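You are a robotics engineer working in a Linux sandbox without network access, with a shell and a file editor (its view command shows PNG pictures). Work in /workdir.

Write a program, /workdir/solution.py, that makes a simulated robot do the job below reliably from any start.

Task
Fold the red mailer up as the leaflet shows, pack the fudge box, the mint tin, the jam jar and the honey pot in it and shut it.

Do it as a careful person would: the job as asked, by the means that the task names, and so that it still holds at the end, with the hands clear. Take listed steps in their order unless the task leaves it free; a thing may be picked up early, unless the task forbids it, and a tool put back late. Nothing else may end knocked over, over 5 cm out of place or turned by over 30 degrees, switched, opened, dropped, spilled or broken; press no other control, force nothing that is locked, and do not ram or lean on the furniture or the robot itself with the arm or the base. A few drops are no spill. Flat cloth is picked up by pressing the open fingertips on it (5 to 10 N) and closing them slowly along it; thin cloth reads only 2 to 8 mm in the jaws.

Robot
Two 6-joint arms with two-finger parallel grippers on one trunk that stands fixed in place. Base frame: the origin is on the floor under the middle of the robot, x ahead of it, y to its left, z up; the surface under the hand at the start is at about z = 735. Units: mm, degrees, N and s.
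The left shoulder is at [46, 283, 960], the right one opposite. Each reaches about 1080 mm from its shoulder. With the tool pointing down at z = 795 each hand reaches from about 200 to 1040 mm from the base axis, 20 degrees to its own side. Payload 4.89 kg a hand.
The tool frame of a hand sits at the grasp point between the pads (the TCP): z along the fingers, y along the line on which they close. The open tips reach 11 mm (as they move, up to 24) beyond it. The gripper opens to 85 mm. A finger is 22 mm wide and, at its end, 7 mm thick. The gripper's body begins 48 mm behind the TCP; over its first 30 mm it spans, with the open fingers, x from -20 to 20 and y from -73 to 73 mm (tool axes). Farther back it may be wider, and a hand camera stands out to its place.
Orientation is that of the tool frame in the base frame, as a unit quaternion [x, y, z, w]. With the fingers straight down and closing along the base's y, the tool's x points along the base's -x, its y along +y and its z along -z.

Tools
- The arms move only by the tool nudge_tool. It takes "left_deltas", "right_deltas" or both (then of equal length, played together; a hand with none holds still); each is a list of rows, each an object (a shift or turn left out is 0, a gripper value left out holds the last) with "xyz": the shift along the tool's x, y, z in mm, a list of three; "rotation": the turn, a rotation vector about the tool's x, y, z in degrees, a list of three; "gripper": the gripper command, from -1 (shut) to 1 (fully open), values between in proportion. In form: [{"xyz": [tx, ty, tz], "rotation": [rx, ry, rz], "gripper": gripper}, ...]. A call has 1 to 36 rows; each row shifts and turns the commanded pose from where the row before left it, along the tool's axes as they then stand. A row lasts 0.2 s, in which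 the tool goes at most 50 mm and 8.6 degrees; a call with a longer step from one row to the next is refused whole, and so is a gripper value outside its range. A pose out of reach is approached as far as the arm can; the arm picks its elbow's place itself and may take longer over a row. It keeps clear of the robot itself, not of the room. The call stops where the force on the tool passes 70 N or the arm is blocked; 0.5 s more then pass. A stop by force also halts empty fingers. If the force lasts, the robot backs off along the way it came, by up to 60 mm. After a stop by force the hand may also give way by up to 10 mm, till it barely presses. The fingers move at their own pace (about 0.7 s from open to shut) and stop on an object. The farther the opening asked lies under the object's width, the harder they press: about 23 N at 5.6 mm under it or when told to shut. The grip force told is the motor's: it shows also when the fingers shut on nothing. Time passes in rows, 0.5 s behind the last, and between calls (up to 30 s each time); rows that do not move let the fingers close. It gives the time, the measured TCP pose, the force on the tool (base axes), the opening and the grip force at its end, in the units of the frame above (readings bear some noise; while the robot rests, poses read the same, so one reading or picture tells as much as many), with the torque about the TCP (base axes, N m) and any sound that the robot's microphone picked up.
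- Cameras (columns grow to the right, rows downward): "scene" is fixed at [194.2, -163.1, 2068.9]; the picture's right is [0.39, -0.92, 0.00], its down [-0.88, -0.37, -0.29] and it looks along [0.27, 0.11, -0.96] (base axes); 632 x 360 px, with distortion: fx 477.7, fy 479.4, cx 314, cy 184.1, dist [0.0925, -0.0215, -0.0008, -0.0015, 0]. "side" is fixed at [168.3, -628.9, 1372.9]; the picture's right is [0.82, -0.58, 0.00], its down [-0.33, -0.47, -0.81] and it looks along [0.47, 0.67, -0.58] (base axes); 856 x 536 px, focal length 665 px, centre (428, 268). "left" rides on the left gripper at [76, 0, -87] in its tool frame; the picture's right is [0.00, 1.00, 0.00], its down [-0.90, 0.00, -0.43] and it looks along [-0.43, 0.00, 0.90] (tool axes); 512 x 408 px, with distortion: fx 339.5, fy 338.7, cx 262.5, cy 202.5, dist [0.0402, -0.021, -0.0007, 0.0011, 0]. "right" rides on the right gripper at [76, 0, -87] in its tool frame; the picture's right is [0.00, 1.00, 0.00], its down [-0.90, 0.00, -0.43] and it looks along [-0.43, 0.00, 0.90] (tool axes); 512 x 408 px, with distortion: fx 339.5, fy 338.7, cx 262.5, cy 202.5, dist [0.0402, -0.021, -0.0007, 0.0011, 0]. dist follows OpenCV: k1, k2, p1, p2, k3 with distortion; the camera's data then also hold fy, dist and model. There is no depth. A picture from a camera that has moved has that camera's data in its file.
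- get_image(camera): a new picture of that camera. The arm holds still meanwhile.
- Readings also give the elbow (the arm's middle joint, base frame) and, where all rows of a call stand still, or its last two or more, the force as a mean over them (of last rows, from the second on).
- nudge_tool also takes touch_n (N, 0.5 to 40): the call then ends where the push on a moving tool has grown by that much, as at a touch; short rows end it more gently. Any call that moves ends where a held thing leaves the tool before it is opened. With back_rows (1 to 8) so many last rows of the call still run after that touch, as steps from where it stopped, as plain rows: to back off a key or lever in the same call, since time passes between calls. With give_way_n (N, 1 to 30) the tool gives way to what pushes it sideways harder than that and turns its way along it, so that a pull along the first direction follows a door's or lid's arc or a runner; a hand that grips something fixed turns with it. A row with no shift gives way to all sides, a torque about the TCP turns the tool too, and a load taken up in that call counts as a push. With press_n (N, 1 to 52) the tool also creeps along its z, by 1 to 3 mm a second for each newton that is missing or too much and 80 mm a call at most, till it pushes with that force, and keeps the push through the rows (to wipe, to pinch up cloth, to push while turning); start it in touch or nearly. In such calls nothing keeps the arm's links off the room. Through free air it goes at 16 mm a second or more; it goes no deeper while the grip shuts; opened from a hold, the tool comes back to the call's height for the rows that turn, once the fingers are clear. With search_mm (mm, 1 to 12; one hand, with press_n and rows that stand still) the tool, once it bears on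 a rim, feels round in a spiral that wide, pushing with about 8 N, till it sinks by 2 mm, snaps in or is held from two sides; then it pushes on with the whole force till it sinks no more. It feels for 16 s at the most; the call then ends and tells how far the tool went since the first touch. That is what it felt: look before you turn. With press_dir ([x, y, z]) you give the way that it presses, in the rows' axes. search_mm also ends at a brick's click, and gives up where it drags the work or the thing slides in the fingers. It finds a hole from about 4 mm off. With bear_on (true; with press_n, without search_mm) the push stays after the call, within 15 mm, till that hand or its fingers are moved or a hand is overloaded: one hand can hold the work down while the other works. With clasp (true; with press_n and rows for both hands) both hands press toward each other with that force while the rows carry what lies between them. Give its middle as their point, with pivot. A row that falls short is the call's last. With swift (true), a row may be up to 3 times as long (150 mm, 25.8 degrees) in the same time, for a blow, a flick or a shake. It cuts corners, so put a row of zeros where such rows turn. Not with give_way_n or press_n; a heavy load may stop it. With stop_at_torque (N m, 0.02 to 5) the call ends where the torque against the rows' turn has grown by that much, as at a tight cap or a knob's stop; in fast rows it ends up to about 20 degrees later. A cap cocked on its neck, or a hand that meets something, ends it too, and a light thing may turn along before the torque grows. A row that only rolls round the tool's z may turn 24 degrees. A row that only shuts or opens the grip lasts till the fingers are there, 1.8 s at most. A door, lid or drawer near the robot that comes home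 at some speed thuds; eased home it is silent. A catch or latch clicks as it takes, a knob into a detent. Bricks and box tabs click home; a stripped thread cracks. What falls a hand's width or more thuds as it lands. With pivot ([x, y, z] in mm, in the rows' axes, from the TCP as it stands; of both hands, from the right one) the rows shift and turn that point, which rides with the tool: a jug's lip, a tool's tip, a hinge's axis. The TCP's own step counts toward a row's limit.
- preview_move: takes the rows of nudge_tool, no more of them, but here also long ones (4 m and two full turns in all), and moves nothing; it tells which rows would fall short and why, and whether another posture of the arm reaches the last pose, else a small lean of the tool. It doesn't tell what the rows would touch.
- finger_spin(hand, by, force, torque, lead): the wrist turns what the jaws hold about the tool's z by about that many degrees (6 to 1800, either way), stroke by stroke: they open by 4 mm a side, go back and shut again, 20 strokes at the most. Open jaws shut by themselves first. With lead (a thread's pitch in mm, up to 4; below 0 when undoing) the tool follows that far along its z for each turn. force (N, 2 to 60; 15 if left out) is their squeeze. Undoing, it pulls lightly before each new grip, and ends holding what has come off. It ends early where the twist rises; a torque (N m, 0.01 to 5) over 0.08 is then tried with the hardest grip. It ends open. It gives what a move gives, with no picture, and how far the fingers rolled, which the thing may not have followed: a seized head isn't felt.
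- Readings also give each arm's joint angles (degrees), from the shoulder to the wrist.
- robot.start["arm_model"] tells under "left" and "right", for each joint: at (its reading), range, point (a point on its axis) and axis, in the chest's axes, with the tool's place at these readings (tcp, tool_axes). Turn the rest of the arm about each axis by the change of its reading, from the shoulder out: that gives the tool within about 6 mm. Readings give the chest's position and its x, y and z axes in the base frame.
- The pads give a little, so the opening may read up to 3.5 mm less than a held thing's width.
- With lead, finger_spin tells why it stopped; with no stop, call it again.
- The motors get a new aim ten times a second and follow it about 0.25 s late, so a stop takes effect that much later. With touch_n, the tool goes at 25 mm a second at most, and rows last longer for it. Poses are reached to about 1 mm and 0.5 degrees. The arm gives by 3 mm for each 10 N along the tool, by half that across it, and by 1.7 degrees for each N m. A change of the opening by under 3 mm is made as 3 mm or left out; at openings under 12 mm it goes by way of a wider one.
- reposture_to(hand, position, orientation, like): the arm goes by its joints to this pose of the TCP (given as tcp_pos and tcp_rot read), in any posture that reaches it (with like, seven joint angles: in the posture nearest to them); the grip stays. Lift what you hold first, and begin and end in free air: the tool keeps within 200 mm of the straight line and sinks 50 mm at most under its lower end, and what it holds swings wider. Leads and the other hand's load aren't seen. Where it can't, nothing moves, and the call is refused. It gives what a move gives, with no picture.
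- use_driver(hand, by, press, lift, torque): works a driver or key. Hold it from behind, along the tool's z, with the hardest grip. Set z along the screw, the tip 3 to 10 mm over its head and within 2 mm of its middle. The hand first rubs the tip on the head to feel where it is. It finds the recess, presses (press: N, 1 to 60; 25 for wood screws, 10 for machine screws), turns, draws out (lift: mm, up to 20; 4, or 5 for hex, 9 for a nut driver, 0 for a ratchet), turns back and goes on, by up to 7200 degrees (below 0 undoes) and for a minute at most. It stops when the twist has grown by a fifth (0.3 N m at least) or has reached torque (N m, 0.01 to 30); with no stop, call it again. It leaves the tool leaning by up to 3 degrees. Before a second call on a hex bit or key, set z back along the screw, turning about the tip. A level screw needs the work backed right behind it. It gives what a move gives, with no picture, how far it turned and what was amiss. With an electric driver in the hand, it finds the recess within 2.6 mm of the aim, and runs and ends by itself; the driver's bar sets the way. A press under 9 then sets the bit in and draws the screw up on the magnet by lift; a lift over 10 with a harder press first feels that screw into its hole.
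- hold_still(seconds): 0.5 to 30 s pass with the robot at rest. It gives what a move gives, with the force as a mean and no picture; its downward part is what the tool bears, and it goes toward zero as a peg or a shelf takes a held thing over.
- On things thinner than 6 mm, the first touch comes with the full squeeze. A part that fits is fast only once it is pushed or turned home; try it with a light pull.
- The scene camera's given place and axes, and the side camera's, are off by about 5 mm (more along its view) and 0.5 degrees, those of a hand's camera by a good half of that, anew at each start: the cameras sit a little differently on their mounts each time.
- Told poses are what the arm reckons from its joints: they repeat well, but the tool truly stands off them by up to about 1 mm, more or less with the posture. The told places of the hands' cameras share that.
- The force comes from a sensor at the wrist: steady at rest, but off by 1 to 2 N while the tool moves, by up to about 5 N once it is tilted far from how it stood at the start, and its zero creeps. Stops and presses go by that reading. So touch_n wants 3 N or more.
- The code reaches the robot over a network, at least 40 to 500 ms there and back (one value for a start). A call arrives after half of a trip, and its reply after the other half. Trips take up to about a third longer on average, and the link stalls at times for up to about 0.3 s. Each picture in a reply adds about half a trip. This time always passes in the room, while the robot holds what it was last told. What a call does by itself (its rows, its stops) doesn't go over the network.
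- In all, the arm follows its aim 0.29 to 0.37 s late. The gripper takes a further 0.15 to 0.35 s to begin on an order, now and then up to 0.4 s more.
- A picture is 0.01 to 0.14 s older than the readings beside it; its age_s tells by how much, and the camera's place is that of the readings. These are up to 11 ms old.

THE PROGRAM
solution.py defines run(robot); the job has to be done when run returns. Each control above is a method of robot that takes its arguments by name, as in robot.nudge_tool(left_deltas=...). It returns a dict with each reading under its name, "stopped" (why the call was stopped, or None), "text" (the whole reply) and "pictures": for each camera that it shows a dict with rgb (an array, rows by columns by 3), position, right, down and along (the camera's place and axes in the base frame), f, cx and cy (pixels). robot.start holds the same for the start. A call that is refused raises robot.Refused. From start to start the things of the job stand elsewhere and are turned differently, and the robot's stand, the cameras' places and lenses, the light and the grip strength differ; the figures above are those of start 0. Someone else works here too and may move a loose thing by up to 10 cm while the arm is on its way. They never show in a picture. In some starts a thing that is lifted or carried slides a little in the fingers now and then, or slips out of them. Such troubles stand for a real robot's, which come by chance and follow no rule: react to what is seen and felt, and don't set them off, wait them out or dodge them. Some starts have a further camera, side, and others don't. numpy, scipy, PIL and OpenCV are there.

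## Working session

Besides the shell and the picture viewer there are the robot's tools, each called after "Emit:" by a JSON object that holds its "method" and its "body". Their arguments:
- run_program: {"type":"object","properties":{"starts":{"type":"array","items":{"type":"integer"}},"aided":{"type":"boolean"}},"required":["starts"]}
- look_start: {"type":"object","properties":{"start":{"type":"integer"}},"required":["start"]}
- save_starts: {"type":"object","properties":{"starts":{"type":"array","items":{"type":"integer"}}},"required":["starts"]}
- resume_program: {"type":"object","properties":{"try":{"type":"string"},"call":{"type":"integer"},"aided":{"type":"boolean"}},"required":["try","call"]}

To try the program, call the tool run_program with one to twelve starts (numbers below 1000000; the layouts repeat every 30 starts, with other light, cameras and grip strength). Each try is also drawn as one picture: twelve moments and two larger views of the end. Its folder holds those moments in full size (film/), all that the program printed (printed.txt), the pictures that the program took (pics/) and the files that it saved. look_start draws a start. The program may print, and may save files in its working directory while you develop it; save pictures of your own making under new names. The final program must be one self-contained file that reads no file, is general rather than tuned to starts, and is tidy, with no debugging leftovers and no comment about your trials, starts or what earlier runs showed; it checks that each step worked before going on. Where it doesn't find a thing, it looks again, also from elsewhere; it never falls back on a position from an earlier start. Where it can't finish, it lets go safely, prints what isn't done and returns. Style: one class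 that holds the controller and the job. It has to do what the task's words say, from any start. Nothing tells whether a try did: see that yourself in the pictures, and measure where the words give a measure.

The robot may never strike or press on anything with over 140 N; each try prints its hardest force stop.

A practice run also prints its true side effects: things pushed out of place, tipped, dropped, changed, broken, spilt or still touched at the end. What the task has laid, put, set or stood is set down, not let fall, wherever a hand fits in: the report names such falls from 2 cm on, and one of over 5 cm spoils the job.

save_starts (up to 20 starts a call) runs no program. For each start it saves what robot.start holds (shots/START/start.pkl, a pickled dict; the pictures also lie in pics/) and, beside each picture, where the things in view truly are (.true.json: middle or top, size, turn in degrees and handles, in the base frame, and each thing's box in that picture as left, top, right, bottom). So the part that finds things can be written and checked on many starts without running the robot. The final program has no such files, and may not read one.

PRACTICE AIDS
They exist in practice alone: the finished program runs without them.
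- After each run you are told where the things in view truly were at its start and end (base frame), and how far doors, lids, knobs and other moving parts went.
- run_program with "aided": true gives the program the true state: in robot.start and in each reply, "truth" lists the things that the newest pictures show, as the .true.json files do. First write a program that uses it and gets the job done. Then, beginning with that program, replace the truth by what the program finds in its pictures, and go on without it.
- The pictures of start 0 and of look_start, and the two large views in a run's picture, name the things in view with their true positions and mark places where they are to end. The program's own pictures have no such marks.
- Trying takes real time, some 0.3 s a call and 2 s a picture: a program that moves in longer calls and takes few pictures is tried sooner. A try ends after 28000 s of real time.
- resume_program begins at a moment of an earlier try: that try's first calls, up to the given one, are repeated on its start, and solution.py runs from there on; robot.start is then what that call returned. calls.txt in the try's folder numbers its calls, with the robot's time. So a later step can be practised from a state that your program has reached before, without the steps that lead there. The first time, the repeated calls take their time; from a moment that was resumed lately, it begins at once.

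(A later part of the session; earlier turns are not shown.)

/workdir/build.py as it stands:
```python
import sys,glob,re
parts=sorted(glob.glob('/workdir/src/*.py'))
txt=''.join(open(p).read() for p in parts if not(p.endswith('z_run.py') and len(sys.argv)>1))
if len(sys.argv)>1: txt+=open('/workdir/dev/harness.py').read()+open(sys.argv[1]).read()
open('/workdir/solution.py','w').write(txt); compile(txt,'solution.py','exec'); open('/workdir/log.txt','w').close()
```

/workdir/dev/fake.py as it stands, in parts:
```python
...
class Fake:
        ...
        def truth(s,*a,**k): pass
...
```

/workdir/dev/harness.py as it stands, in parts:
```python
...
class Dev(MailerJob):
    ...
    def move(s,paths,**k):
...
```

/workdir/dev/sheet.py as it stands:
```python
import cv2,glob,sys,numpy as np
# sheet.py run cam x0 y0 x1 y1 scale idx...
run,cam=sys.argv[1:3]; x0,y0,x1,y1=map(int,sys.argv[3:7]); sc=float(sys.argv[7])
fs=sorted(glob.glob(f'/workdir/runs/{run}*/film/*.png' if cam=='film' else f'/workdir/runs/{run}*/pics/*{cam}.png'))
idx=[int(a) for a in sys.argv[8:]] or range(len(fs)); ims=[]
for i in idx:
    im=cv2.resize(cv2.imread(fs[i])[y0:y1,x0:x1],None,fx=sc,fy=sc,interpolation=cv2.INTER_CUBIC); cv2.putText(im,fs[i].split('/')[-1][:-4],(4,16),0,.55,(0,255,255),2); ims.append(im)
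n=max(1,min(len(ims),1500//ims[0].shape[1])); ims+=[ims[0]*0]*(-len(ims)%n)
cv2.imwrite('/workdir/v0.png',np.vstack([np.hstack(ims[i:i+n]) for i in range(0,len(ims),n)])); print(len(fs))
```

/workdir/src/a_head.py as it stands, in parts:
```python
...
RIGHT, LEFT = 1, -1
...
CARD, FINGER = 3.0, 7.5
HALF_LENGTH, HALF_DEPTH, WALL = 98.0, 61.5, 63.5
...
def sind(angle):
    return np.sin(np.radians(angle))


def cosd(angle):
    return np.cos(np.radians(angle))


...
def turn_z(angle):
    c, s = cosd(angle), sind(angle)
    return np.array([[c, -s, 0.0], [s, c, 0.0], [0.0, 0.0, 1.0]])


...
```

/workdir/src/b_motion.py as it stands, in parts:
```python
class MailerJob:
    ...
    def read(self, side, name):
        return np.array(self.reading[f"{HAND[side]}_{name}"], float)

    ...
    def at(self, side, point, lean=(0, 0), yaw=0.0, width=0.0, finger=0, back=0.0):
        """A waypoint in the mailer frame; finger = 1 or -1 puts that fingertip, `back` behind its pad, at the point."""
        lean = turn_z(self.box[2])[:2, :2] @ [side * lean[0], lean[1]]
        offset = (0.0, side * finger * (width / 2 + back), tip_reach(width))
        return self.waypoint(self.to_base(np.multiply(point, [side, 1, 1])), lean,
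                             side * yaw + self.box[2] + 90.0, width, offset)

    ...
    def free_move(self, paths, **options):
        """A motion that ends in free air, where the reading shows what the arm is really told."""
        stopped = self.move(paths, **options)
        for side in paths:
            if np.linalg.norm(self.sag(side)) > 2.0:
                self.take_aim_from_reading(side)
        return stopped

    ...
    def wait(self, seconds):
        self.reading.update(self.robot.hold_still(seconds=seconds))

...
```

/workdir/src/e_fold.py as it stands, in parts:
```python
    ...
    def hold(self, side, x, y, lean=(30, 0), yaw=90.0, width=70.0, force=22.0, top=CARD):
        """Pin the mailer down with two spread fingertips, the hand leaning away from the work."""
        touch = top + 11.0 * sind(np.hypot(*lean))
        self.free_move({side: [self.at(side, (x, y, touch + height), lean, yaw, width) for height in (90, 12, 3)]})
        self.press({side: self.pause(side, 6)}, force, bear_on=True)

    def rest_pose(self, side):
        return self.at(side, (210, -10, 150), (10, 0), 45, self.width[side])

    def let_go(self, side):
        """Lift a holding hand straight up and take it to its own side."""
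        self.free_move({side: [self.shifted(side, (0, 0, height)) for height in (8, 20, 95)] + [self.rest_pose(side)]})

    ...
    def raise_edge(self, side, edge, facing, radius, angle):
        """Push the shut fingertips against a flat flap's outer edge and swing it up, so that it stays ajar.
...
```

View /workdir/runs/037_start23/film/11_141s.png

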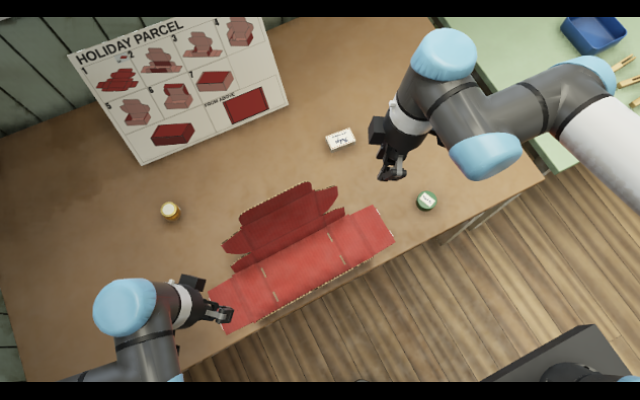

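View /workdir/runs/037_start23/pics/106_side.png

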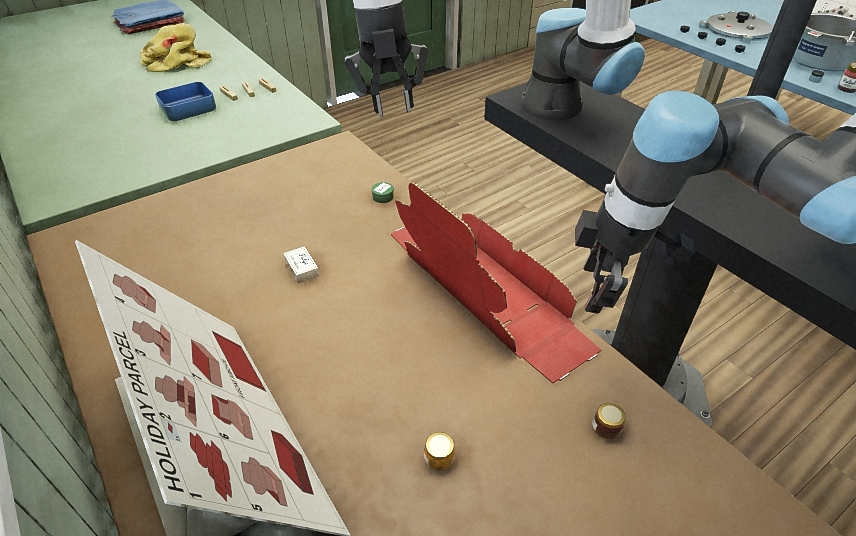

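```bash
cd /workdir && cat >> src/e_fold.py <<'EOF'

    def fold_ear(self, side, end, angle=170.0, seconds=3.0):
        """Sweep the shut fingertips round the crease of the front (end = -1) or back (end = 1) ear."""
        def behind(turn, gap=0.0, height=0.0):
            off = CARD / 2 + FINGER * abs(sind(turn)) + 11.0 * abs(cosd(turn)) + gap
            point = (95.0 + 42.0 * cosd(turn) + off * sind(turn),
                     end * (HALF_DEPTH + 4.0 - 42.0 * sind(turn) + off * cosd(turn)), 26.0 + height)
            lean = (np.interp(turn, [20, 120], [45, 15]), np.interp(turn, [0, 90], [0, -18])) if end > 0 else (15, 0)
            return self.at(side, point, lean)

        start = behind(0, 10)
        outside = start + np.r_[turn_z(self.box[2]) @ [side * 45.0, 0, 45.0], np.zeros(7)]
        self.free_move({side: [outside + np.r_[0, 0, 50.0, np.zeros(7)], outside, start]})
        self.move({side: [behind(turn) for turn in np.linspace(0, angle, 18)]})
        self.wait(seconds)
        self.truth('held',('scene',))
        self.free_move({side: [behind(turn) for turn in (150, 135, 120)] + [behind(120, 0, 75)]})
EOF
cat > dev/x3.py <<'EOF'
def experiment(j):
    j.edge=478; j.box=np.array([567.8,-55.3,-88.9])
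    j.truth('start')
    j.hold(LEFT,42,-6,(30,0),90,50,force=22)
    j.fold_ear(RIGHT,-1)
    j.truth('front')
    j.fold_ear(RIGHT,1)
    j.truth('back')
    j.let_go(LEFT)
    j.free_move({RIGHT:[j.rest_pose(RIGHT)]})
    j.truth('end',setbox=True)
EOF
python3 build.py dev/x3.py; python3 dev/fake.py "j.hold(LEFT,42,-6,(30,0),90,50);j.fold_ear(RIGHT,-1);j.fold_ear(RIGHT,1)" 275 400 490
```

```text
edge 275.0
   ['fold_ear:371'] {'right trunk x': 105, 'right j3': 10}
   ['fold_ear:372'] {'right j3': 12, 'right trunk x': 162}
   ['fold_ear:372'] {'right j3': 14}
  robot time 31
edge 400.0
  robot time 31
edge 490.0
  robot time 31
```

Emit:
{"method": "resume_program", "body": {"try": "037_start23", "call": 86, "aided": true}}

```text
start 23: the program ran to its end; ended at 182 s after 23 calls; force stops 0; side effects: none; picture: runs/038_start23/film.png
truly, at the start (base frame, mm): red mailer middle [612.0, -38.0, 736.0], turned -102.0 degrees; fudge box middle [820.0, -294.0, 746.0], turned 84.0 degrees; red mailer inside top [616.0, -39.0, 738.0], turned -102.0 degrees; mint tin middle [570.0, -405.0, 747.0], turned -159.0 degrees; jam jar middle [611.0, 277.0, 753.0], turned 24.0 degrees; honey pot middle [839.0, 176.0, 753.0], turned 43.0 degrees; red mailer left inner wall middle [653.0, 157.0, 736.0], turned to 0.0 degrees (shut 90.0, open 0.0); red mailer left wall top middle [646.0, 123.0, 736.0], turned to 0.0 degrees (shut 90.0, open 0.0); red mailer left front ear middle [548.0, 101.0, 736.0], turned to -0.0 degrees (shut 90.0, open 0.0); red mailer left outer wall middle [639.0, 89.0, 736.0], turned to 0.0 degrees (shut 90.0, open 0.0); red mailer right inner wall middle [570.0, -233.0, 736.0], turned to 0.0 degrees (shut 90.0, open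 0.0); red mailer right wall top middle [577.0, -199.0, 736.0], turned to 0.0 degrees (shut 90.0, open 0.0); red mailer right outer wall middle [584.0, -165.0, 736.0], turned to 0.0 degrees (shut 90.0, open 0.0); red mailer left back ear middle [727.0, 63.0, 736.0], turned to 0.0 degrees (shut 90.0, open 0.0); red mailer right back ear middle [676.0, -177.0, 736.0], turned to 0.0 degrees (shut 90.0, open 0.0); red mailer right front ear middle [496.0, -138.0, 736.0], turned to -0.0 degrees (shut 90.0, open 0.0)
truly, at the end (base frame, mm): red mailer middle [568.0, -55.0, 736.0], turned -89.0 degrees; fudge box middle [820.0, -294.0, 746.0], turned 84.0 degrees; red mailer inside top [572.0, -55.0, 738.0], turned -89.0 degrees; mint tin middle [570.0, -405.0, 747.0], turned -159.0 degrees; jam jar middle [611.0, 277.0, 753.0], turned 24.0 degrees; honey pot middle [839.0, 176.0, 753.0], turned 43.0 degrees; red mailer left lid wing middle [677.0, 57.0, 850.0], turned to 0.7 degrees (shut 90.0, open 0.0); red mailer left inner wall middle [564.0, 144.0, 737.0], turned to 0.6 degrees (shut 90.0, open 0.0); red mailer right lid wing middle [681.0, -164.0, 850.0], turned to 0.4 degrees (shut 90.0, open 0.0); red mailer right inner wall middle [571.0, -255.0, 737.0], turned to -0.0 degrees (shut 90.0, open 0.0); red mailer left wall top middle [565.0, 109.0, 737.0], turned to -0.5 degrees (shut 90.0, open 0.0); red mailer left front ear middle [495.0, 66.0, 765.0], turned to -0.5 degrees (shut 90.0, open 0.0); red mailer right wall top middle [571.0, -220.0, 737.0], turned to 0.1 degrees (shut 90.0, open 0.0); red mailer right front ear middle [525.0, -149.0, 773.0], turned to 95.0 degrees (shut 90.0, open 0.0); red mailer left back ear middle [640.0, 68.0, 764.0], turned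 to -1.3 degrees (shut 90.0, open 0.0); red mailer left outer wall middle [565.0, 75.0, 737.0], turned to 0.1 degrees (shut 90.0, open 0.0)
truly, parts that move: red mailer left inner wall turns from 90 (shut) to 0 (open) degrees: 0 at the start, 0 to 2.5 on the way, 0.6 at the end; red mailer left wall top turns from 90 (shut) to 0 (open) degrees: 0 at the start, -0.7 to 1.7 on the way, -0.5 at the end; red mailer left front ear turns from 90 (shut) to 0 (open) degrees: -0 at the start, -0.5 to -0 on the way, -0.5 at the end; red mailer left outer wall turns from 90 (shut) to 0 (open) degrees: 0 at the start, -4.3 to 0.1 on the way, 0.1 at the end; red mailer right inner wall turns from 90 (shut) to 0 (open) degrees: 0 at the start, 0 to 0 on the way, -0 at the end; red mailer right wall top turns from 90 (shut) to 0 (open) degrees: 0 at the start, 0 to 0.1 on the way, 0.1 at the end; red mailer right outer wall turns from 90 (shut) to 0 (open) degrees: 0 at the start, 0 to 0.1 on the way, 0 at the end; red mailer left back ear turns from 90 (shut) to 0 (open) degrees: 0 at the start, -1.8 to 0.2 on the way, -1.3 at the end
```

```bash
cd /workdir && cat log.txt
```

```text
----------- 08:59:16
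== start [568.0, -55.0, 737.0] -89.0 tilt 0 FW=83 TUCK=5
t144.7 L tip[41.7 -6. 10.7] e[-0.3 0. -0.8] F[-0.2 0.4 -0.5] w49.9 
t146.6 L tip[41.8 -5.4 7.1] e[-0. 0. 0.] F[-1.5 -0.6 21. ] w51.1 
t150.6 R tip[137.8 -88.2 26.5] e[0.8 -0.3 0.5] F[-0.3 0.4 -0.3] w0.0 
t154.9 R tip[57.5 -45.1 26.1] e[1.5 -0.5 0.1] F[-0.3 1.3 -0.7] w0.0 
== held [568.0, -55.0, 736.0] -89.0 tilt 0 BW=76 FW=73 rFE=165
t160.6 R tip[86.8 -22.8 101.7] e[1. -0.5 0.7] F[-0.6 0.2 -0.9] w0.0 
== front [568.0, -55.0, 736.0] -89.0 tilt 0 BW=76 FW=73 rFE=95
t163.4 R tip[138.2 87.1 26.2] e[1.2 -0.9 0.2] F[-0.5 -0.2 -0.3] w0.0 
t168.6 R tip[58.1 44.7 25.6] e[2.1 -0.1 -0.4] F[-1. -1.3 0. ] w0.0 
== held [568.0, -55.0, 736.0] -89.0 tilt 0 BW=66 FW=73 rBE=158 rFE=95
t174.4 R tip[87.2 22.1 100.5] e[1.4 -0.4 -0.5] F[-1.5 -0.3 -0.9] w0.0 
== back [568.0, -55.0, 736.0] -89.0 tilt 0 BW=66 FW=73 rBE=92 rFE=95
t178.7 L tip[210.3 -10.5 150.2] e[0.3 -0.5 0.2] F[-0.4 0.1 -0.4] w49.9 
t181.9 R tip[211.4 -10.7 150.9] e[1.3 -0.8 0.9] F[-0.6 0.7 -0.6] w0.0 
== end [568.0, -55.0, 736.0] -89.0 tilt 0 rFE=95
   box [567.9 -55.2 -88.9] 7
real 56
```

```bash
cd /workdir && python3 - <<'EOF'
s=open('src/e_fold.py').read()
s=s[:s.index("    def fold_ear(")]
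s+='''    def fold_ear(self, side, end):
        """Sweep the shut fingertips round the crease of the front (end = -1) or back (end = 1) ear."""
        def behind(turn, gap=0.0, out=0.0, height=0.0):
            off = CARD / 2 + FINGER * abs(sind(turn)) + 11.0 * abs(cosd(turn)) + gap
            point = (95.0 + 42.0 * cosd(turn) + off * sind(turn) + out,
                     end * (HALF_DEPTH + 1.5 - 42.0 * sind(turn) + off * cosd(turn)),
                     np.interp(turn, [20, 120], [15, 11]) + height)
            lean = (np.interp(turn, [20, 120], [45, 15]), np.interp(turn, [0, 90], [0, -18])) if end > 0 else (15, 0)
            return self.at(side, point, lean)

        self.free_move({side: [behind(0, 10, 55, 90), behind(0, 10, 45, 45), behind(0, 10)]})
        self.move({side: [behind(turn) for turn in np.linspace(0, 168, 18)]})
        self.wait(3.0)
        self.truth('held',('scene',))
        self.free_move({side: [behind(turn) for turn in (150, 135, 120)] + [behind(120, height=85)]})

    def fold_side(self, side):
        """Stand the outer wall up, roll the inner one over it and pinch both till the tabs click."""
        def on_wall(outer, roll, reach):
            """A point on the outside of the inner wall, in x and z."""
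            turns = np.array([outer, outer + roll / 2, outer + roll, outer + roll - 90.0])
            lengths = np.array([63.1, 6.8, reach, CARD / 2])
            return np.array([98.2 + lengths @ cosd(turns), CARD / 2 + lengths @ sind(turns)])

        def lifting(outer, roll, lean, width=0.0, out=0.0, up=0.0):
            if outer + roll < 90 - lean:
                x, z = on_wall(outer, roll, 61.4) - 20.0 * np.array([sind(lean), cosd(lean)])
            else:
                x, z = on_wall(outer, roll, 41.4)
            return self.at(side, (x + out, -8, z + up), (lean, -4), 0, width, 1, FINGER)

        def rolling(width, height, lean, x=100.3):
            return self.at(side, (x, -8, height), (lean, -4), 0, width, -1)

        self.raise_edge(side, (229.5, 0), 0, 65, 70)
        self.truth('ajar',('scene',))
        self.free_move({side: [lifting(0, 26, 40, 0, 35, 45), lifting(0, 26, 40, 0, 30), lifting(0, 26, 40)]})
        self.truth('under',('scene',))
        self.move({side: [lifting(outer, np.interp(outer, [0, 20], [26, 40]), np.interp(outer, [20, 90], [40, 22]))
                          for outer in range(5, 51, 5)]})
        self.truth('50',('scene',))
        self.move({side: [lifting(outer, 40, np.interp(outer, [20, 90], [40, 22]), np.interp(outer, [55, 88], [0, 55]))
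                          for outer in range(52, 91, 2)]})
        self.truth('90',('scene',))
        self.move({side: [lifting(90, roll, 22, 55) for roll in range(45, 91, 5)]})
        self.truth('flat',('scene',))
        for stage in ((46, 42, 17), (41, 31, 10), (33, 25, 5), (24, 22, 2), (14, 22, 0), (0,22,0,95.)):
            self.move({side: [rolling(*stage)] * 4}, step=4.0)
            self.truth(str(stage),('scene',))
'''
open('src/e_fold.py','w').write(s)
EOF
cat > dev/x3.py <<'EOF'
def experiment(j):
    j.edge=478; j.box=np.array([567.8,-55.3,-88.9])
    for side in (RIGHT,LEFT):
        j.hold(-side,28,-8,(28,0),90,50,force=30)
        for end in (1,-1):
            j.fold_ear(side,end)
            j.truth('ear',('scene',))
        if side==RIGHT:
            j.let_go(LEFT)
            j.free_move({RIGHT:[j.rest_pose(RIGHT)]})
    j.truth('ears')
    j.fold_side(LEFT)
    j.truth('end')
EOF
python3 build.py dev/x3.py; python3 dev/fake.py "j.force=lambda s:np.ones(3)*19;j.hold(RIGHT,28,-8,(28,0),90,50);j.fold_ear(LEFT,1);j.fold_ear(LEFT,-1);j.fold_side(LEFT)" 275 400 490
```

```text
edge 275.0
   ['fold_ear:371'] {'left j3': 13}
   ['fold_ear:370'] {'left trunk x': 105, 'left j3': 9}
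   ['fold_ear:371'] {'left j3': 12, 'left trunk x': 164}
   ['fold_side:396'] {'left j3': 7, 'left trunk x': 142}
   ['fold_side:398'] {'left j3': 7, 'left trunk x': 158}
   ['fold_side:401'] {'left j3': 14, 'left trunk x': 170}
  robot time 67
edge 400.0
  robot time 67
edge 490.0
  robot time 67
```

Emit:
{"method": "resume_program", "body": {"try": "037_start23", "call": 86, "aided": true}}

```text
start 23: the program ran to its end; ended at 189 s after 21 calls; force stops 1, the hardest at 80 N; side effects: gift box is still touched; picture: runs/039_start23/film.png
truly, at the start (base frame, mm): red mailer middle [612.0, -38.0, 736.0], turned -102.0 degrees; fudge box middle [820.0, -294.0, 746.0], turned 84.0 degrees; red mailer inside top [616.0, -39.0, 738.0], turned -102.0 degrees; mint tin middle [570.0, -405.0, 747.0], turned -159.0 degrees; jam jar middle [611.0, 277.0, 753.0], turned 24.0 degrees; honey pot middle [839.0, 176.0, 753.0], turned 43.0 degrees; red mailer left inner wall middle [653.0, 157.0, 736.0], turned to 0.0 degrees (shut 90.0, open 0.0); red mailer left wall top middle [646.0, 123.0, 736.0], turned to 0.0 degrees (shut 90.0, open 0.0); red mailer left front ear middle [548.0, 101.0, 736.0], turned to -0.0 degrees (shut 90.0, open 0.0); red mailer left outer wall middle [639.0, 89.0, 736.0], turned to 0.0 degrees (shut 90.0, open 0.0); red mailer right inner wall middle [570.0, -233.0, 736.0], turned to 0.0 degrees (shut 90.0, open 0.0); red mailer right wall top middle [577.0, -199.0, 736.0], turned to 0.0 degrees (shut 90.0, open 0.0); red mailer right outer wall middle [584.0, -165.0, 736.0], turned to 0.0 degrees (shut 90.0, open 0.0); red mailer left back ear middle [727.0, 63.0, 736.0], turned to 0.0 degrees (shut 90.0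, open 0.0); red mailer right back ear middle [676.0, -177.0, 736.0], turned to 0.0 degrees (shut 90.0, open 0.0); red mailer right front ear middle [496.0, -138.0, 736.0], turned to -0.0 degrees (shut 90.0, open 0.0)
truly, at the end (base frame, mm): red mailer middle [564.0, -64.0, 736.0], turned -90.0 degrees; fudge box middle [820.0, -294.0, 746.0], turned 84.0 degrees; red mailer inside top [568.0, -64.0, 738.0], turned -90.0 degrees; mint tin middle [570.0, -405.0, 747.0], turned -159.0 degrees; jam jar middle [611.0, 277.0, 753.0], turned 24.0 degrees; honey pot middle [839.0, 176.0, 753.0], turned 43.0 degrees; red mailer left back ear middle [634.0, 58.0, 765.0], turned to -0.6 degrees (shut 90.0, open 0.0); red mailer right front ear middle [523.0, -157.0, 772.0], turned to 95.2 degrees (shut 90.0, open 0.0); red mailer front wall middle [496.0, -65.0, 767.0], turned to 77.4 degrees (shut 90.0, open 0.0); red mailer right back ear middle [608.0, -158.0, 773.0], turned to 92.3 degrees (shut 90.0, open 0.0); red mailer back wall middle [634.0, -64.0, 767.0], turned to 74.4 degrees (shut 90.0, open 0.0); red mailer left lid wing middle [658.0, 46.0, 856.0], turned to 0.7 degrees (shut 90.0, open 0.0); red mailer left wall top middle [564.0, 100.0, 737.0], turned to -0.4 degrees (shut 90.0, open 0.0); red mailer right outer wall middle [564.0, -194.0, 737.0], turned to 0.0 degrees (shut 90.0, open 0.0); red mailer left inner wall middle [564.0, 135.0, 738.0], turned to 0.5 degrees (shut 90.0, open 0.0); red mailer left outer wall middle [564.0, 66.0, 737.0], turned to 0.7 degrees (shut 90.0, open 0.0)
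truly, parts that move: red mailer left inner wall turns from 90 (shut) to 0 (open) degrees: 0 at the start, 0 to 0.6 on the way, 0.5 at the end; red mailer left wall top turns from 90 (shut) to 0 (open) degrees: 0 at the start, -0.5 to 0 on the way, -0.4 at the end; red mailer left front ear turns from 90 (shut) to 0 (open) degrees: -0 at the start, -0.5 to -0 on the way, -0.5 at the end; red mailer left outer wall turns from 90 (shut) to 0 (open) degrees: 0 at the start, 0 to 0.7 on the way, 0.7 at the end; red mailer right inner wall turns from 90 (shut) to 0 (open) degrees: 0 at the start, 0 to 0 on the way, -0 at the end; red mailer right wall top turns from 90 (shut) to 0 (open) degrees: 0 at the start, 0 to 0.1 on the way, 0.1 at the end; red mailer right outer wall turns from 90 (shut) to 0 (open) degrees: 0 at the start, 0 to 0.1 on the way, 0 at the end; red mailer left back ear turns from 90 (shut) to 0 (open) degrees: 0 at the start, -7.6 to 0 on the way, -0.6 at the end
```

```bash
cd /workdir && cat log.txt
```

```text
----------- 09:03:23
t144.2 L tip[28.2 -7.6 10.2] e[0.2 0.3 -0.9] F[-0.6 0.3 -0.3] w49.9 
t146.1 L tip[28.1 -7.  6.6] e[-0. 0. 0.] F[-0.8 -3.6 29.8] w51.5 
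t150.9 R tip[138.1 85.3 15.5] e[1. -0.3 0.6] F[-0.5 -0.7 0. ] w0.0 
t155.3 R tip[58.3 40.8 11.8] e[1.5 0. 0.8] F[-1.1 -1.3 -0.9] w0.0 
== held [568.0, -55.0, 736.0] -89.0 tilt 0 BW=69 FW=82 rBE=161
t161.0 R tip[86.8 20. 96.5] e[1.1 0.1 0.5] F[-1. -0.2 -1. ] w0.0 
== ear [568.0, -55.0, 736.0] -89.0 tilt 0 BW=69 FW=82 rBE=93
t163.6 R tip[138.4 -85.8 15.1] e[1.3 -0.4 0.1] F[0.1 -0.1 -0.3] w0.0 
t167.9 R tip[58.5 -40.7 11. ] e[1.7 -0.1 -0. ] F[-0.1 1.1 -0.4] w0.0 
== held [568.0, -56.0, 736.0] -89.0 tilt 0 BW=69 FW=78 rBE=92 rFE=166
t173.5 R tip[88.1 -20.6 96.8] e[2.4 -0.8 0.8] F[-0.5 -0.1 -1. ] w0.0 
== ear [568.0, -56.0, 736.0] -89.0 tilt 0 BW=69 FW=78 rBE=92 rFE=96
t177.8 L tip[210.4 -10.4 150.6] e[0.5 -0.4 0.6] F[-0.8 0.7 -0.2] w49.9 
t179.8 R tip[210.  -9.1 149.7] e[-0.  0.9 -0.3] F[-0.4 0.4 -0.6] w0.0 
t182.8 R tip[27.6 -7.8 10.6] e[-0.3 0.4 -0.6] F[-0.8 0. -0.3] w49.9 
t184.8 R tip[27.7 -6.9 7. ] e[0. 0. 0.] F[0. -4. 29.7] w52.1 
t188.3 L tip[148.5 93.2 27.5] e[11.6 7.3 12.4] F[28.7 15.7 24. ] w0.0 
Traceback (most recent call last):
  File "solution.py", line 479, in run
    try: experiment(j)
         ~~~~~~~~~~^^^
  File "solution.py", line 487, in experiment
    j.fold_ear(side,end)
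    ~~~~~~~~~~^^^^^^^^^^
  File "solution.py", line 371, in fold_ear
    self.move({side: [behind(turn) for turn in np.linspace(0, 168, 18)]})
    ~~~~~~~~~^^^^^^^^^^^^^^^^^^^^^^^^^^^^^^^^^^^^^^^^^^^^^^^^^^^^^^^^^^^^
  File "solution.py", line 434, in move
    r=super().move(paths,**k)
  File "solution.py", line 214, in move
    raise Trouble(stopped)
<run_path>.Trouble: stopped in row 3 (left hand): the force on the tool passed its limit at 80 N (the readings are from after the stop); the commanded pose is now the measured one

real 54
```

```bash
cd /workdir && ls runs/039_start23/film; cat runs/039_start23/printed.txt | tail -5; tail -5 runs/039_start23/calls.txt; python3 dev/sheet.py 039 film 100 100 500 400 1.8 8 9 10 11
```

```text
00_141s.png
01_151s.png
02_159s.png
03_159s.png
04_159s.png
05_161s.png
06_172s.png
07_172s.png
08_174s.png
09_174s.png
10_183s.png
11_189s.png
103 179.8 s nudge_tool
104 182.8 s nudge_tool
105 184.8 s nudge_tool
106 188.3 s nudge_tool
107 189.4 s nudge_tool
12
```

View /workdir/runs/039_start23/film.png

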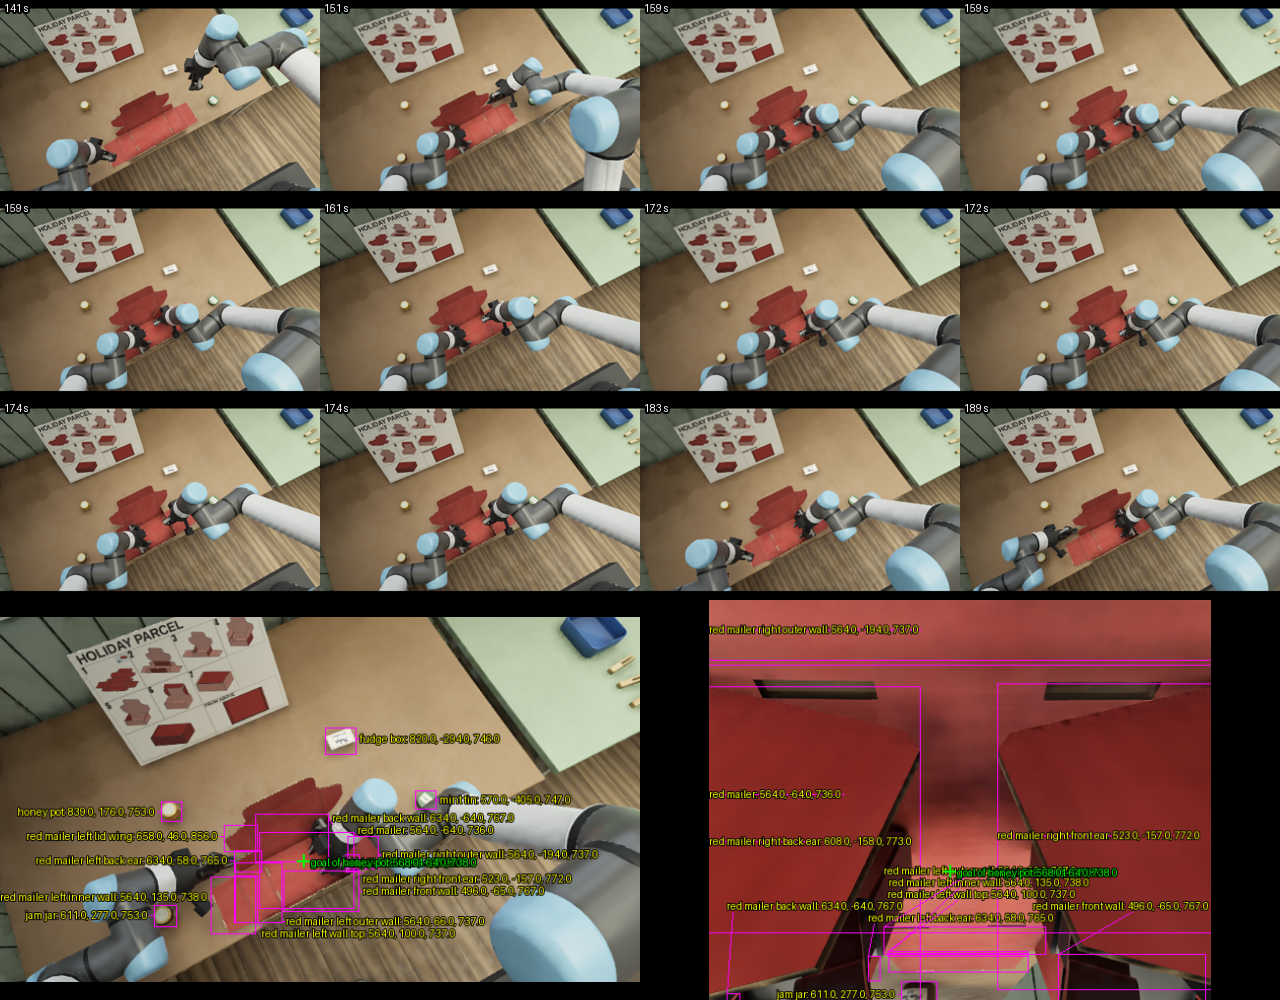

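```bash
cd /workdir && python3 - <<'EOF'
s=open('src/e_fold.py').read()
a=s.index("    def fold_ear("); b=s.index("    def fold_side(")
s=s[:a]+'''    def fold_ear(self, side, end):
        """Sweep the shut fingertips round the crease of the front (end = -1) or back (end = 1) ear.

        The fingers sink as they go, so that their drag keeps the wall upright.
        """
        def behind(turn, gap=0.0, out=0.0, up=0.0):
            off = CARD / 2 + FINGER * abs(sind(turn)) + 11.0 * abs(cosd(turn)) + gap
            point = (95.0 + 42.0 * cosd(turn) + off * sind(turn) + out,
                     end * (HALF_DEPTH + 1.5 - 42.0 * sind(turn) + off * cosd(turn)),
                     np.interp(turn, [0, 80, 168], [24, 26, 10]) + up)
            lean = (np.interp(turn, [20, 120], [45, 15]), np.interp(turn, [0, 90], [0, -18])) if end > 0 else (15, 0)
            return self.at(side, point, lean)

        self.free_move({side: [behind(0, 22, 65, 80), behind(0, 22, 50, 15), behind(0, 22)]})
        self.move({side: [behind(turn) for turn in np.linspace(0, 168, 18)]})
        self.wait(3.0)
        self.truth('held',('scene',))
        self.free_move({side: [behind(turn, up=-0.2 * (168 - turn)) for turn in (150, 130, 110, 85)] + [behind(85, up=75)]})

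'''+s[b:]
open('src/e_fold.py','w').write(s)
EOF
python3 build.py dev/x3.py
```

```text
(no output)
```

Emit:
{"method": "resume_program", "body": {"try": "037_start23", "call": 86, "aided": true}}

```text
start 23: the program ran to its end; ended at 253 s after 62 calls; force stops 0; side effects: gift box is still touched; gift box left front ear is still touched; picture: runs/040_start23/film.png
truly, at the start (base frame, mm): red mailer middle [612.0, -38.0, 736.0], turned -102.0 degrees; fudge box middle [820.0, -294.0, 746.0], turned 84.0 degrees; red mailer inside top [616.0, -39.0, 738.0], turned -102.0 degrees; mint tin middle [570.0, -405.0, 747.0], turned -159.0 degrees; jam jar middle [611.0, 277.0, 753.0], turned 24.0 degrees; honey pot middle [839.0, 176.0, 753.0], turned 43.0 degrees; red mailer left inner wall middle [653.0, 157.0, 736.0], turned to 0.0 degrees (shut 90.0, open 0.0); red mailer left wall top middle [646.0, 123.0, 736.0], turned to 0.0 degrees (shut 90.0, open 0.0); red mailer left front ear middle [548.0, 101.0, 736.0], turned to -0.0 degrees (shut 90.0, open 0.0); red mailer left outer wall middle [639.0, 89.0, 736.0], turned to 0.0 degrees (shut 90.0, open 0.0); red mailer right inner wall middle [570.0, -233.0, 736.0], turned to 0.0 degrees (shut 90.0, open 0.0); red mailer right wall top middle [577.0, -199.0, 736.0], turned to 0.0 degrees (shut 90.0, open 0.0); red mailer right outer wall middle [584.0, -165.0, 736.0], turned to 0.0 degrees (shut 90.0, open 0.0); red mailer left back ear middle [727.0, 63.0, 736.0], turned to 0.0 degrees (shut 90.0, open 0.0); red mailer right back ear middle [676.0, -177.0, 736.0], turned to 0.0 degrees (shut 90.0, open 0.0); red mailer right front ear middle [496.0, -138.0, 736.0], turned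 to -0.0 degrees (shut 90.0, open 0.0)
truly, at the end (base frame, mm): red mailer middle [569.0, -56.0, 736.0], turned -89.0 degrees; fudge box middle [820.0, -294.0, 746.0], turned 84.0 degrees; red mailer inside top [573.0, -56.0, 738.0], turned -89.0 degrees; mint tin middle [570.0, -405.0, 747.0], turned -159.0 degrees; jam jar middle [611.0, 277.0, 753.0], turned 24.0 degrees; honey pot middle [839.0, 176.0, 753.0], turned 43.0 degrees; red mailer left front ear middle [525.0, 38.0, 772.0], turned to 90.0 degrees (shut 90.0, open 0.0); red mailer left outer wall middle [567.0, 73.0, 742.0], turned to 9.5 degrees (shut 90.0, open 0.0); red mailer left back ear middle [611.0, 38.0, 773.0], turned to 93.3 degrees (shut 90.0, open 0.0); red mailer right front ear middle [528.0, -150.0, 772.0], turned to 94.8 degrees (shut 90.0, open 0.0); red mailer left inner wall middle [566.0, 106.0, 779.0], turned to 88.6 degrees (shut 90.0, open 0.0); red mailer front wall middle [500.0, -58.0, 767.0], turned to 76.2 degrees (shut 90.0, open 0.0); red mailer right back ear middle [615.0, -149.0, 773.0], turned to 92.8 degrees (shut 90.0, open 0.0); red mailer left wall top middle [566.0, 108.0, 747.0], turned to 0.8 degrees (shut 90.0, open 0.0); red mailer back wall middle [640.0, -55.0, 767.0], turned to 73.1 degrees (shut 90.0, open 0.0); red mailer right outer wall middle [571.0, -186.0, 737.0], turned to 0.1 degrees (shut 90.0, open 0.0)
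truly, parts that move: red mailer left inner wall turns from 90 (shut) to 0 (open) degrees: 0 at the start, 0 to 150.3 on the way, 88.6 at the end; red mailer left wall top turns from 90 (shut) to 0 (open) degrees: 0 at the start, -0.5 to 10.5 on the way, 0.8 at the end; red mailer left front ear turns from 90 (shut) to 0 (open) degrees: -0 at the start, -0.5 to 166.8 on the way, 90 at the end; red mailer left outer wall turns from 90 (shut) to 0 (open) degrees: 0 at the start, -0.1 to 29.9 on the way, 9.5 at the end; red mailer right inner wall turns from 90 (shut) to 0 (open) degrees: 0 at the start, 0 to 0 on the way, -0 at the end; red mailer right wall top turns from 90 (shut) to 0 (open) degrees: 0 at the start, 0 to 0.1 on the way, 0.1 at the end; red mailer right outer wall turns from 90 (shut) to 0 (open) degrees: 0 at the start, 0 to 0.1 on the way, 0.1 at the end; red mailer left back ear turns from 90 (shut) to 0 (open) degrees: 0 at the start, -1.3 to 162.1 on the way, 93.3 at the end
```

```bash
cd /workdir && cat log.txt
```

```text
----------- 09:05:33
t144.2 L tip[27.9 -7.8 10.3] e[-0.1 0.2 -0.8] F[-0.5 0.4 -0.1] w49.9 
t146.1 L tip[27.7 -7.2 6.5] e[-0. 0. 0.] F[-0.7 -3.6 29.7] w51.5 
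t150.9 R tip[137.5 96.7 24.2] e[0.4 -0.8 0.3] F[-0.9 -0.3 -0.7] w0.0 
t155.3 R tip[58. 40.6 10.1] e[1.2 -0.2 0.1] F[-1.1 -1.1 -0.3] w0.0 
== held [568.0, -55.0, 736.0] -89.0 tilt 0 BW=73 FW=82 rBE=162
t161.2 R tip[109.6 20.9 100.8] e[1.1 -1.2 0.7] F[-1.4 -0.8 -1. ] w0.0 
== ear [568.0, -55.0, 736.0] -89.0 tilt 0 BW=73 FW=82 rBE=93
t163.8 R tip[138. -97.9 24. ] e[1. -0.4 -0. ] F[-0.4 -0.3 -0.2] w0.0 
t168.1 R tip[58.8 -41.2 10.2] e[2. -0.5 0.2] F[-0.1 0.7 -0.4] w0.0 
== held [568.0, -55.0, 736.0] -89.0 tilt 0 BW=73 FW=81 rBE=93 rFE=167
t174.1 R tip[109.7 -22.3 101.1] e[1.2 -0.3 1. ] F[-0.7 0. -0.9] w0.0 
== ear [568.0, -55.0, 736.0] -89.0 tilt 0 BW=73 FW=77 rBE=93 rFE=95
t178.3 L tip[210.4 -10.1 150.7] e[0.5 -0.1 0.7] F[-0.1 0.2 -0.5] w49.9 
t180.2 R tip[210.8 -11. 150.2] e[0.8 -0.8 0.2] F[-0.5 0. -1.1] w0.0 
t183.1 R tip[28.8 -8.2 11.5] e[0.7 -0.2 0.4] F[-1.  0.1 0. ] w49.9 
t185.1 R tip[28.9 -7.4 7.1] e[0. 0. 0.] F[-3.9 -3.9 30.2] w51.5 
t188.6 L tip[137.  97.4 24.2] e[-0.1 -0.1 0.3] F[-0.2 1.2 -0.7] w0.0 
t193.1 L tip[57.2 40.4 10.6] e[0.5 -0.3 0.6] F[-0.1 0.3 0.1] w0.0 
== held [568.0, -56.0, 736.0] -89.0 tilt 0 BW=73 FW=77 lBE=162 rBE=93 rFE=95
t199.1 L tip[109.  21.5 101. ] e[0.3 -0.6 1. ] F[-0.6 1.3 0.2] w0.0 
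== ear [568.0, -56.0, 736.0] -89.0 tilt 0 BW=73 FW=77 lBE=93 rBE=93 rFE=95
t201.6 L tip[136.9 -98.1 24.6] e[-0.2 -0.7 0.6] F[-0.  0.7 -0.6] w0.0 
t205.9 L tip[57.2 -40.5 10.7] e[0.4 0.2 0.7] F[-0.5 1.5 0.3] w0.0 
== held [568.0, -56.0, 736.0] -89.0 tilt 0 BW=73 FW=79 lBE=93 lFE=167 rBE=93 rFE=95
t212.8 L tip[108.8 -21.7 100.2] e[0.3 0.2 0.1] F[-0.1 1.1 -1.3] w0.0 
== ear [568.0, -56.0, 736.0] -89.0 tilt 0 BW=73 FW=76 lBE=93 lFE=96 rBE=93 rFE=95
== ears [568.0, -56.0, 736.0] -89.0 tilt 0 BW=73 FW=76 lBE=93 lFE=96 rBE=93 rFE=95
t215.6 L tip[244.2  0.2  3.4] e[0.2 0.2 0.4] F[0.2 0.6 0.2] w0.0 
t217.3 L tip[244.4  0.1 -0.9] e[-0. 0. 0.] F[-0.9 -0.1 3.1] w0.0 
t218.2 L tip[240.6  0.2 -0.9] e[0.1 0.1 -0.5] F[1.1 0.2 1.9] w0.0 
t220.2 L tip[233.7  0.9 -0.9] e[-0. 0. 0.] F[11.5 -0.5 1.8] w0.0 
t225.5 L tip[186.8  0.9 59.4] e[-2.7 -0.  2.5] F[3.3 -0.2 6.1] w0.0 
t227.3 L tip[215.5  0.3 72.9] e[-3. -0.6 -1.2] F[-0.7 0.2 -0.9] w0.0 
== ajar [569.0, -56.0, 736.0] -89.0 tilt 0 BW=73 FW=76 lFE=96 lI=36 rBE=93 rFE=95
t230.1 L tip[215.9 -8.1  8.5] e[-0.7 -0.3 0. ] F[-0.4 0.3 -1.4] w0.0 
== under [569.0, -56.0, 736.0] -89.0 tilt 0 BW=73 FW=76 lFE=96 lI=36 rBE=93 rFE=95
t233.1 L tip[148.5 -8.3 93.9] e[-0.3 -0.4 0.2] F[0.7 1.9 -0.3] w0.0 
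== 50 [569.0, -56.0, 736.0] -89.0 tilt 0 BW=73 FW=76 lBE=93 lFE=96 lI=64 lO=30 lT=9 rBE=93 rFE=95
t238.1 L tip[102.8 -8.  91.5] e[0.1 -0.5 0.7] F[1.1 0.8 1. ] w55.5 
== 90 [569.0, -56.0, 736.0] -89.0 tilt 0 BW=73 FW=76 lBE=93 lFE=96 lI=88 lO=25 lT=10 rBE=93 rFE=95
t241.0 L tip[83.8 -7.9 59.2] e[-0.6 -0.3 1.3] F[0.2 0.7 0.3] w55.5 
== flat [569.0, -56.0, 736.0] -89.0 tilt 0 BW=73 FW=76 lBE=93 lFE=96 lI=128 lO=19 lT=10 rBE=93 rFE=95
t243.0 L tip[77.7 -8.4 49.9] e[-0.6 -0.3 1.2] F[0.4 -0.1 0.7] w45.6 
== (46, 42, 17) [569.0, -56.0, 736.0] -89.0 tilt 0 BW=73 FW=76 lBE=93 lFE=96 lI=138 lO=20 lT=8 rBE=93 rFE=95
t245.2 L tip[79.4 -8.8 35.7] e[-0.6 -0.7 1.1] F[-0.9 0.2 0.8] w40.9 
== (41, 31, 10) [569.0, -56.0, 736.0] -89.0 tilt 0 BW=73 FW=76 lBE=93 lFE=96 lI=143 lO=9 lT=7 rBE=93 rFE=95
t247.1 L tip[82.9 -8.7 27.5] e[-0.9 -0.7 1.1] F[-0.7 0.9 0.8] w32.9 
== (33, 25, 5) [569.0, -56.0, 736.0] -89.0 tilt 0 BW=73 FW=76 lBE=93 lFE=96 lI=148 lO=6 lT=7 rBE=93 rFE=95
t249.1 L tip[87.6 -8.7 23.8] e[-0.6 -0.7 1.4] F[-1. -0.  0.1] w23.6 
== (24, 22, 2) [569.0, -56.0, 736.0] -89.0 tilt 0 BW=73 FW=76 lBE=93 lFE=96 lI=150 lO=5 lT=6 rBE=93 rFE=95
t251.0 L tip[92.2 -8.6 23. ] e[-1. -0.6 1. ] F[-0.4 -0.3 0.9] w13.6 
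== (14, 22, 0) [569.0, -56.0, 736.0] -89.0 tilt 0 BW=73 FW=76 lBE=93 lFE=96 lI=150 lO=6 lT=6 rBE=93 rFE=95
t252.8 L tip[94.1 -8.2 22.4] e[-0.8 -0.2 0.5] F[-0.9 -0.7 0.3] w2.8 
== (0, 22, 0, 95.0) [569.0, -56.0, 736.0] -89.0 tilt 0 BW=73 FW=76 lBE=93 lFE=90 lI=89 lO=10 rBE=93 rFE=95
== end [569.0, -56.0, 736.0] -89.0 tilt 0 BW=73 FW=76 lBE=93 lFE=90 lI=89 lO=10 rBE=93 rFE=95
real 167
```

```bash
cd /workdir && python3 - <<'EOF'
s=open('src/e_fold.py').read()
b=s.index("    def fold_side(")
s=s[:b]+'''    def fold_side(self, side, first=True):
        """Stand the outer wall up, roll the inner one over it and pinch both till the tabs click."""
        def lifting(outer, roll, lean=45.0, width=0.0, out=0.0, up=0.0):
            turns = np.array([outer, outer + 7.0, outer + roll, outer + roll - 90.0])
            lengths = np.array([63.1, 6.8, 29.0, CARD / 2])
            point = (HALF_LENGTH + lengths @ cosd(turns) + out, -8, CARD / 2 + lengths @ sind(turns) + up)
            return self.at(side, point, (lean, -4), 0, width, 1, FINGER)

        def rolling(width, height, lean, x=100.3):
            return self.at(side, (x, -8, height), (lean, -4), 0, width, -1)

        if first: self.raise_edge(side, (229.5, 0), 0, 65, 70)
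        self.free_move({side: [lifting(0, 30, out=50, up=55), lifting(0, 30, out=45), lifting(0, 30, out=20)]})
        self.move({side: [lifting(0, 30), lifting(0, 40), lifting(2, 50), lifting(6, 60)]
                   + [lifting(outer, 66) for outer in range(12, 31, 6)]}, step=8.0)
        self.truth('30',('scene',))
        self.move({side: [lifting(outer, 66, np.interp(outer, [30, 60], [45, 38]), np.interp(outer, [30, 50], [0, 42]))
                          for outer in range(32, 61, 2)]})
        self.truth('60',('scene',))
        self.move({side: [lifting(outer, 66, 38, 42) for outer in range(64, 89, 4)]})
        self.truth('90',('scene',))
        for stage in ((40, 52, 30), (40, 46, 20), (40, 38, 10), (30, 30, 5), (20, 24, 2), (13, 22, 0), (0,22,0,95.)):
            self.move({side: [rolling(*stage)] * 4}, step=4.0)
            self.truth(str(stage),('scene',))
'''
open('src/e_fold.py','w').write(s)
EOF
cat > dev/x3.py <<'EOF'
def experiment(j):
    j.edge=478; j.box=np.array([568.5,-55.8,-88.9])
    j.fold_side(LEFT,False)
    j.truth('end',('scene','side','left'))
EOF
python3 build.py dev/x3.py; grep -n "227\.\|225\." runs/040_start23/calls.txt
```

```text
124:124 225.5 s nudge_tool
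125:125 227.3 s nudge_tool
126:126 227.6 s get_image
```

Emit:
{"method": "resume_program", "body": {"try": "040_start23", "call": 125, "aided": true}}

```text
start 23: the program ran to its end; ended at 253 s after 18 calls; force stops 0; side effects: gift box is still touched; gift box left side is still touched; gift box left inner is still touched; picture: runs/041_start23/film.png
truly, at the start (base frame, mm): red mailer middle [612.0, -38.0, 736.0], turned -102.0 degrees; fudge box middle [820.0, -294.0, 746.0], turned 84.0 degrees; red mailer inside top [616.0, -39.0, 738.0], turned -102.0 degrees; mint tin middle [570.0, -405.0, 747.0], turned -159.0 degrees; jam jar middle [611.0, 277.0, 753.0], turned 24.0 degrees; honey pot middle [839.0, 176.0, 753.0], turned 43.0 degrees; red mailer left inner wall middle [653.0, 157.0, 736.0], turned to 0.0 degrees (shut 90.0, open 0.0); red mailer left wall top middle [646.0, 123.0, 736.0], turned to 0.0 degrees (shut 90.0, open 0.0); red mailer left front ear middle [548.0, 101.0, 736.0], turned to -0.0 degrees (shut 90.0, open 0.0); red mailer left outer wall middle [639.0, 89.0, 736.0], turned to 0.0 degrees (shut 90.0, open 0.0); red mailer right inner wall middle [570.0, -233.0, 736.0], turned to 0.0 degrees (shut 90.0, open 0.0); red mailer right wall top middle [577.0, -199.0, 736.0], turned to 0.0 degrees (shut 90.0, open 0.0); red mailer right outer wall middle [584.0, -165.0, 736.0], turned to 0.0 degrees (shut 90.0, open 0.0); red mailer left back ear middle [727.0, 63.0, 736.0], turned to 0.0 degrees (shut 90.0, open 0.0); red mailer right back ear middle [676.0, -177.0, 736.0], turned to 0.0 degrees (shut 90.0, open 0.0); red mailer right front ear middle [496.0, -138.0, 736.0], turned to -0.0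 degrees (shut 90.0, open 0.0)
truly, at the end (base frame, mm): red mailer middle [569.0, -56.0, 736.0], turned -89.0 degrees; fudge box middle [820.0, -294.0, 746.0], turned 84.0 degrees; red mailer inside top [573.0, -56.0, 738.0], turned -89.0 degrees; mint tin middle [570.0, -405.0, 747.0], turned -159.0 degrees; jam jar middle [611.0, 277.0, 753.0], turned 24.0 degrees; honey pot middle [839.0, 176.0, 753.0], turned 43.0 degrees; red mailer left wall top middle [567.0, 41.0, 803.0], turned to 22.2 degrees (shut 90.0, open 0.0); red mailer left inner wall middle [568.0, 18.0, 784.0], turned to 112.8 degrees (shut 90.0, open 0.0); red mailer left outer wall middle [567.0, 42.0, 768.0], turned to 89.6 degrees (shut 90.0, open 0.0); red mailer left front ear middle [526.0, 38.0, 772.0], turned to 89.7 degrees (shut 90.0, open 0.0); red mailer left back ear middle [611.0, 40.0, 773.0], turned to 89.4 degrees (shut 90.0, open 0.0); red mailer right front ear middle [529.0, -150.0, 772.0], turned to 94.8 degrees (shut 90.0, open 0.0); red mailer front wall middle [500.0, -57.0, 767.0], turned to 76.5 degrees (shut 90.0, open 0.0); red mailer right back ear middle [614.0, -149.0, 773.0], turned to 92.8 degrees (shut 90.0, open 0.0); red mailer back wall middle [639.0, -55.0, 767.0], turned to 74.6 degrees (shut 90.0, open 0.0); red mailer right outer wall middle [571.0, -186.0, 737.0], turned to 0.1 degrees (shut 90.0, open 0.0)
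truly, parts that move: red mailer left inner wall turns from 90 (shut) to 0 (open) degrees: 0 at the start, 0 to 118.1 on the way, 112.8 at the end; red mailer left wall top turns from 90 (shut) to 0 (open) degrees: 0 at the start, -0.5 to 22.2 on the way, 22.2 at the end; red mailer left front ear turns from 90 (shut) to 0 (open) degrees: -0 at the start, -0.5 to 166.8 on the way, 89.7 at the end; red mailer left outer wall turns from 90 (shut) to 0 (open) degrees: 0 at the start, -0.1 to 94.3 on the way, 89.6 at the end; red mailer right inner wall turns from 90 (shut) to 0 (open) degrees: 0 at the start, 0 to 0 on the way, -0 at the end; red mailer right wall top turns from 90 (shut) to 0 (open) degrees: 0 at the start, 0 to 0.1 on the way, 0.1 at the end; red mailer right outer wall turns from 90 (shut) to 0 (open) degrees: 0 at the start, 0 to 0.1 on the way, 0.1 at the end; red mailer left back ear turns from 90 (shut) to 0 (open) degrees: 0 at the start, -1.3 to 162.1 on the way, 89.4 at the end
```

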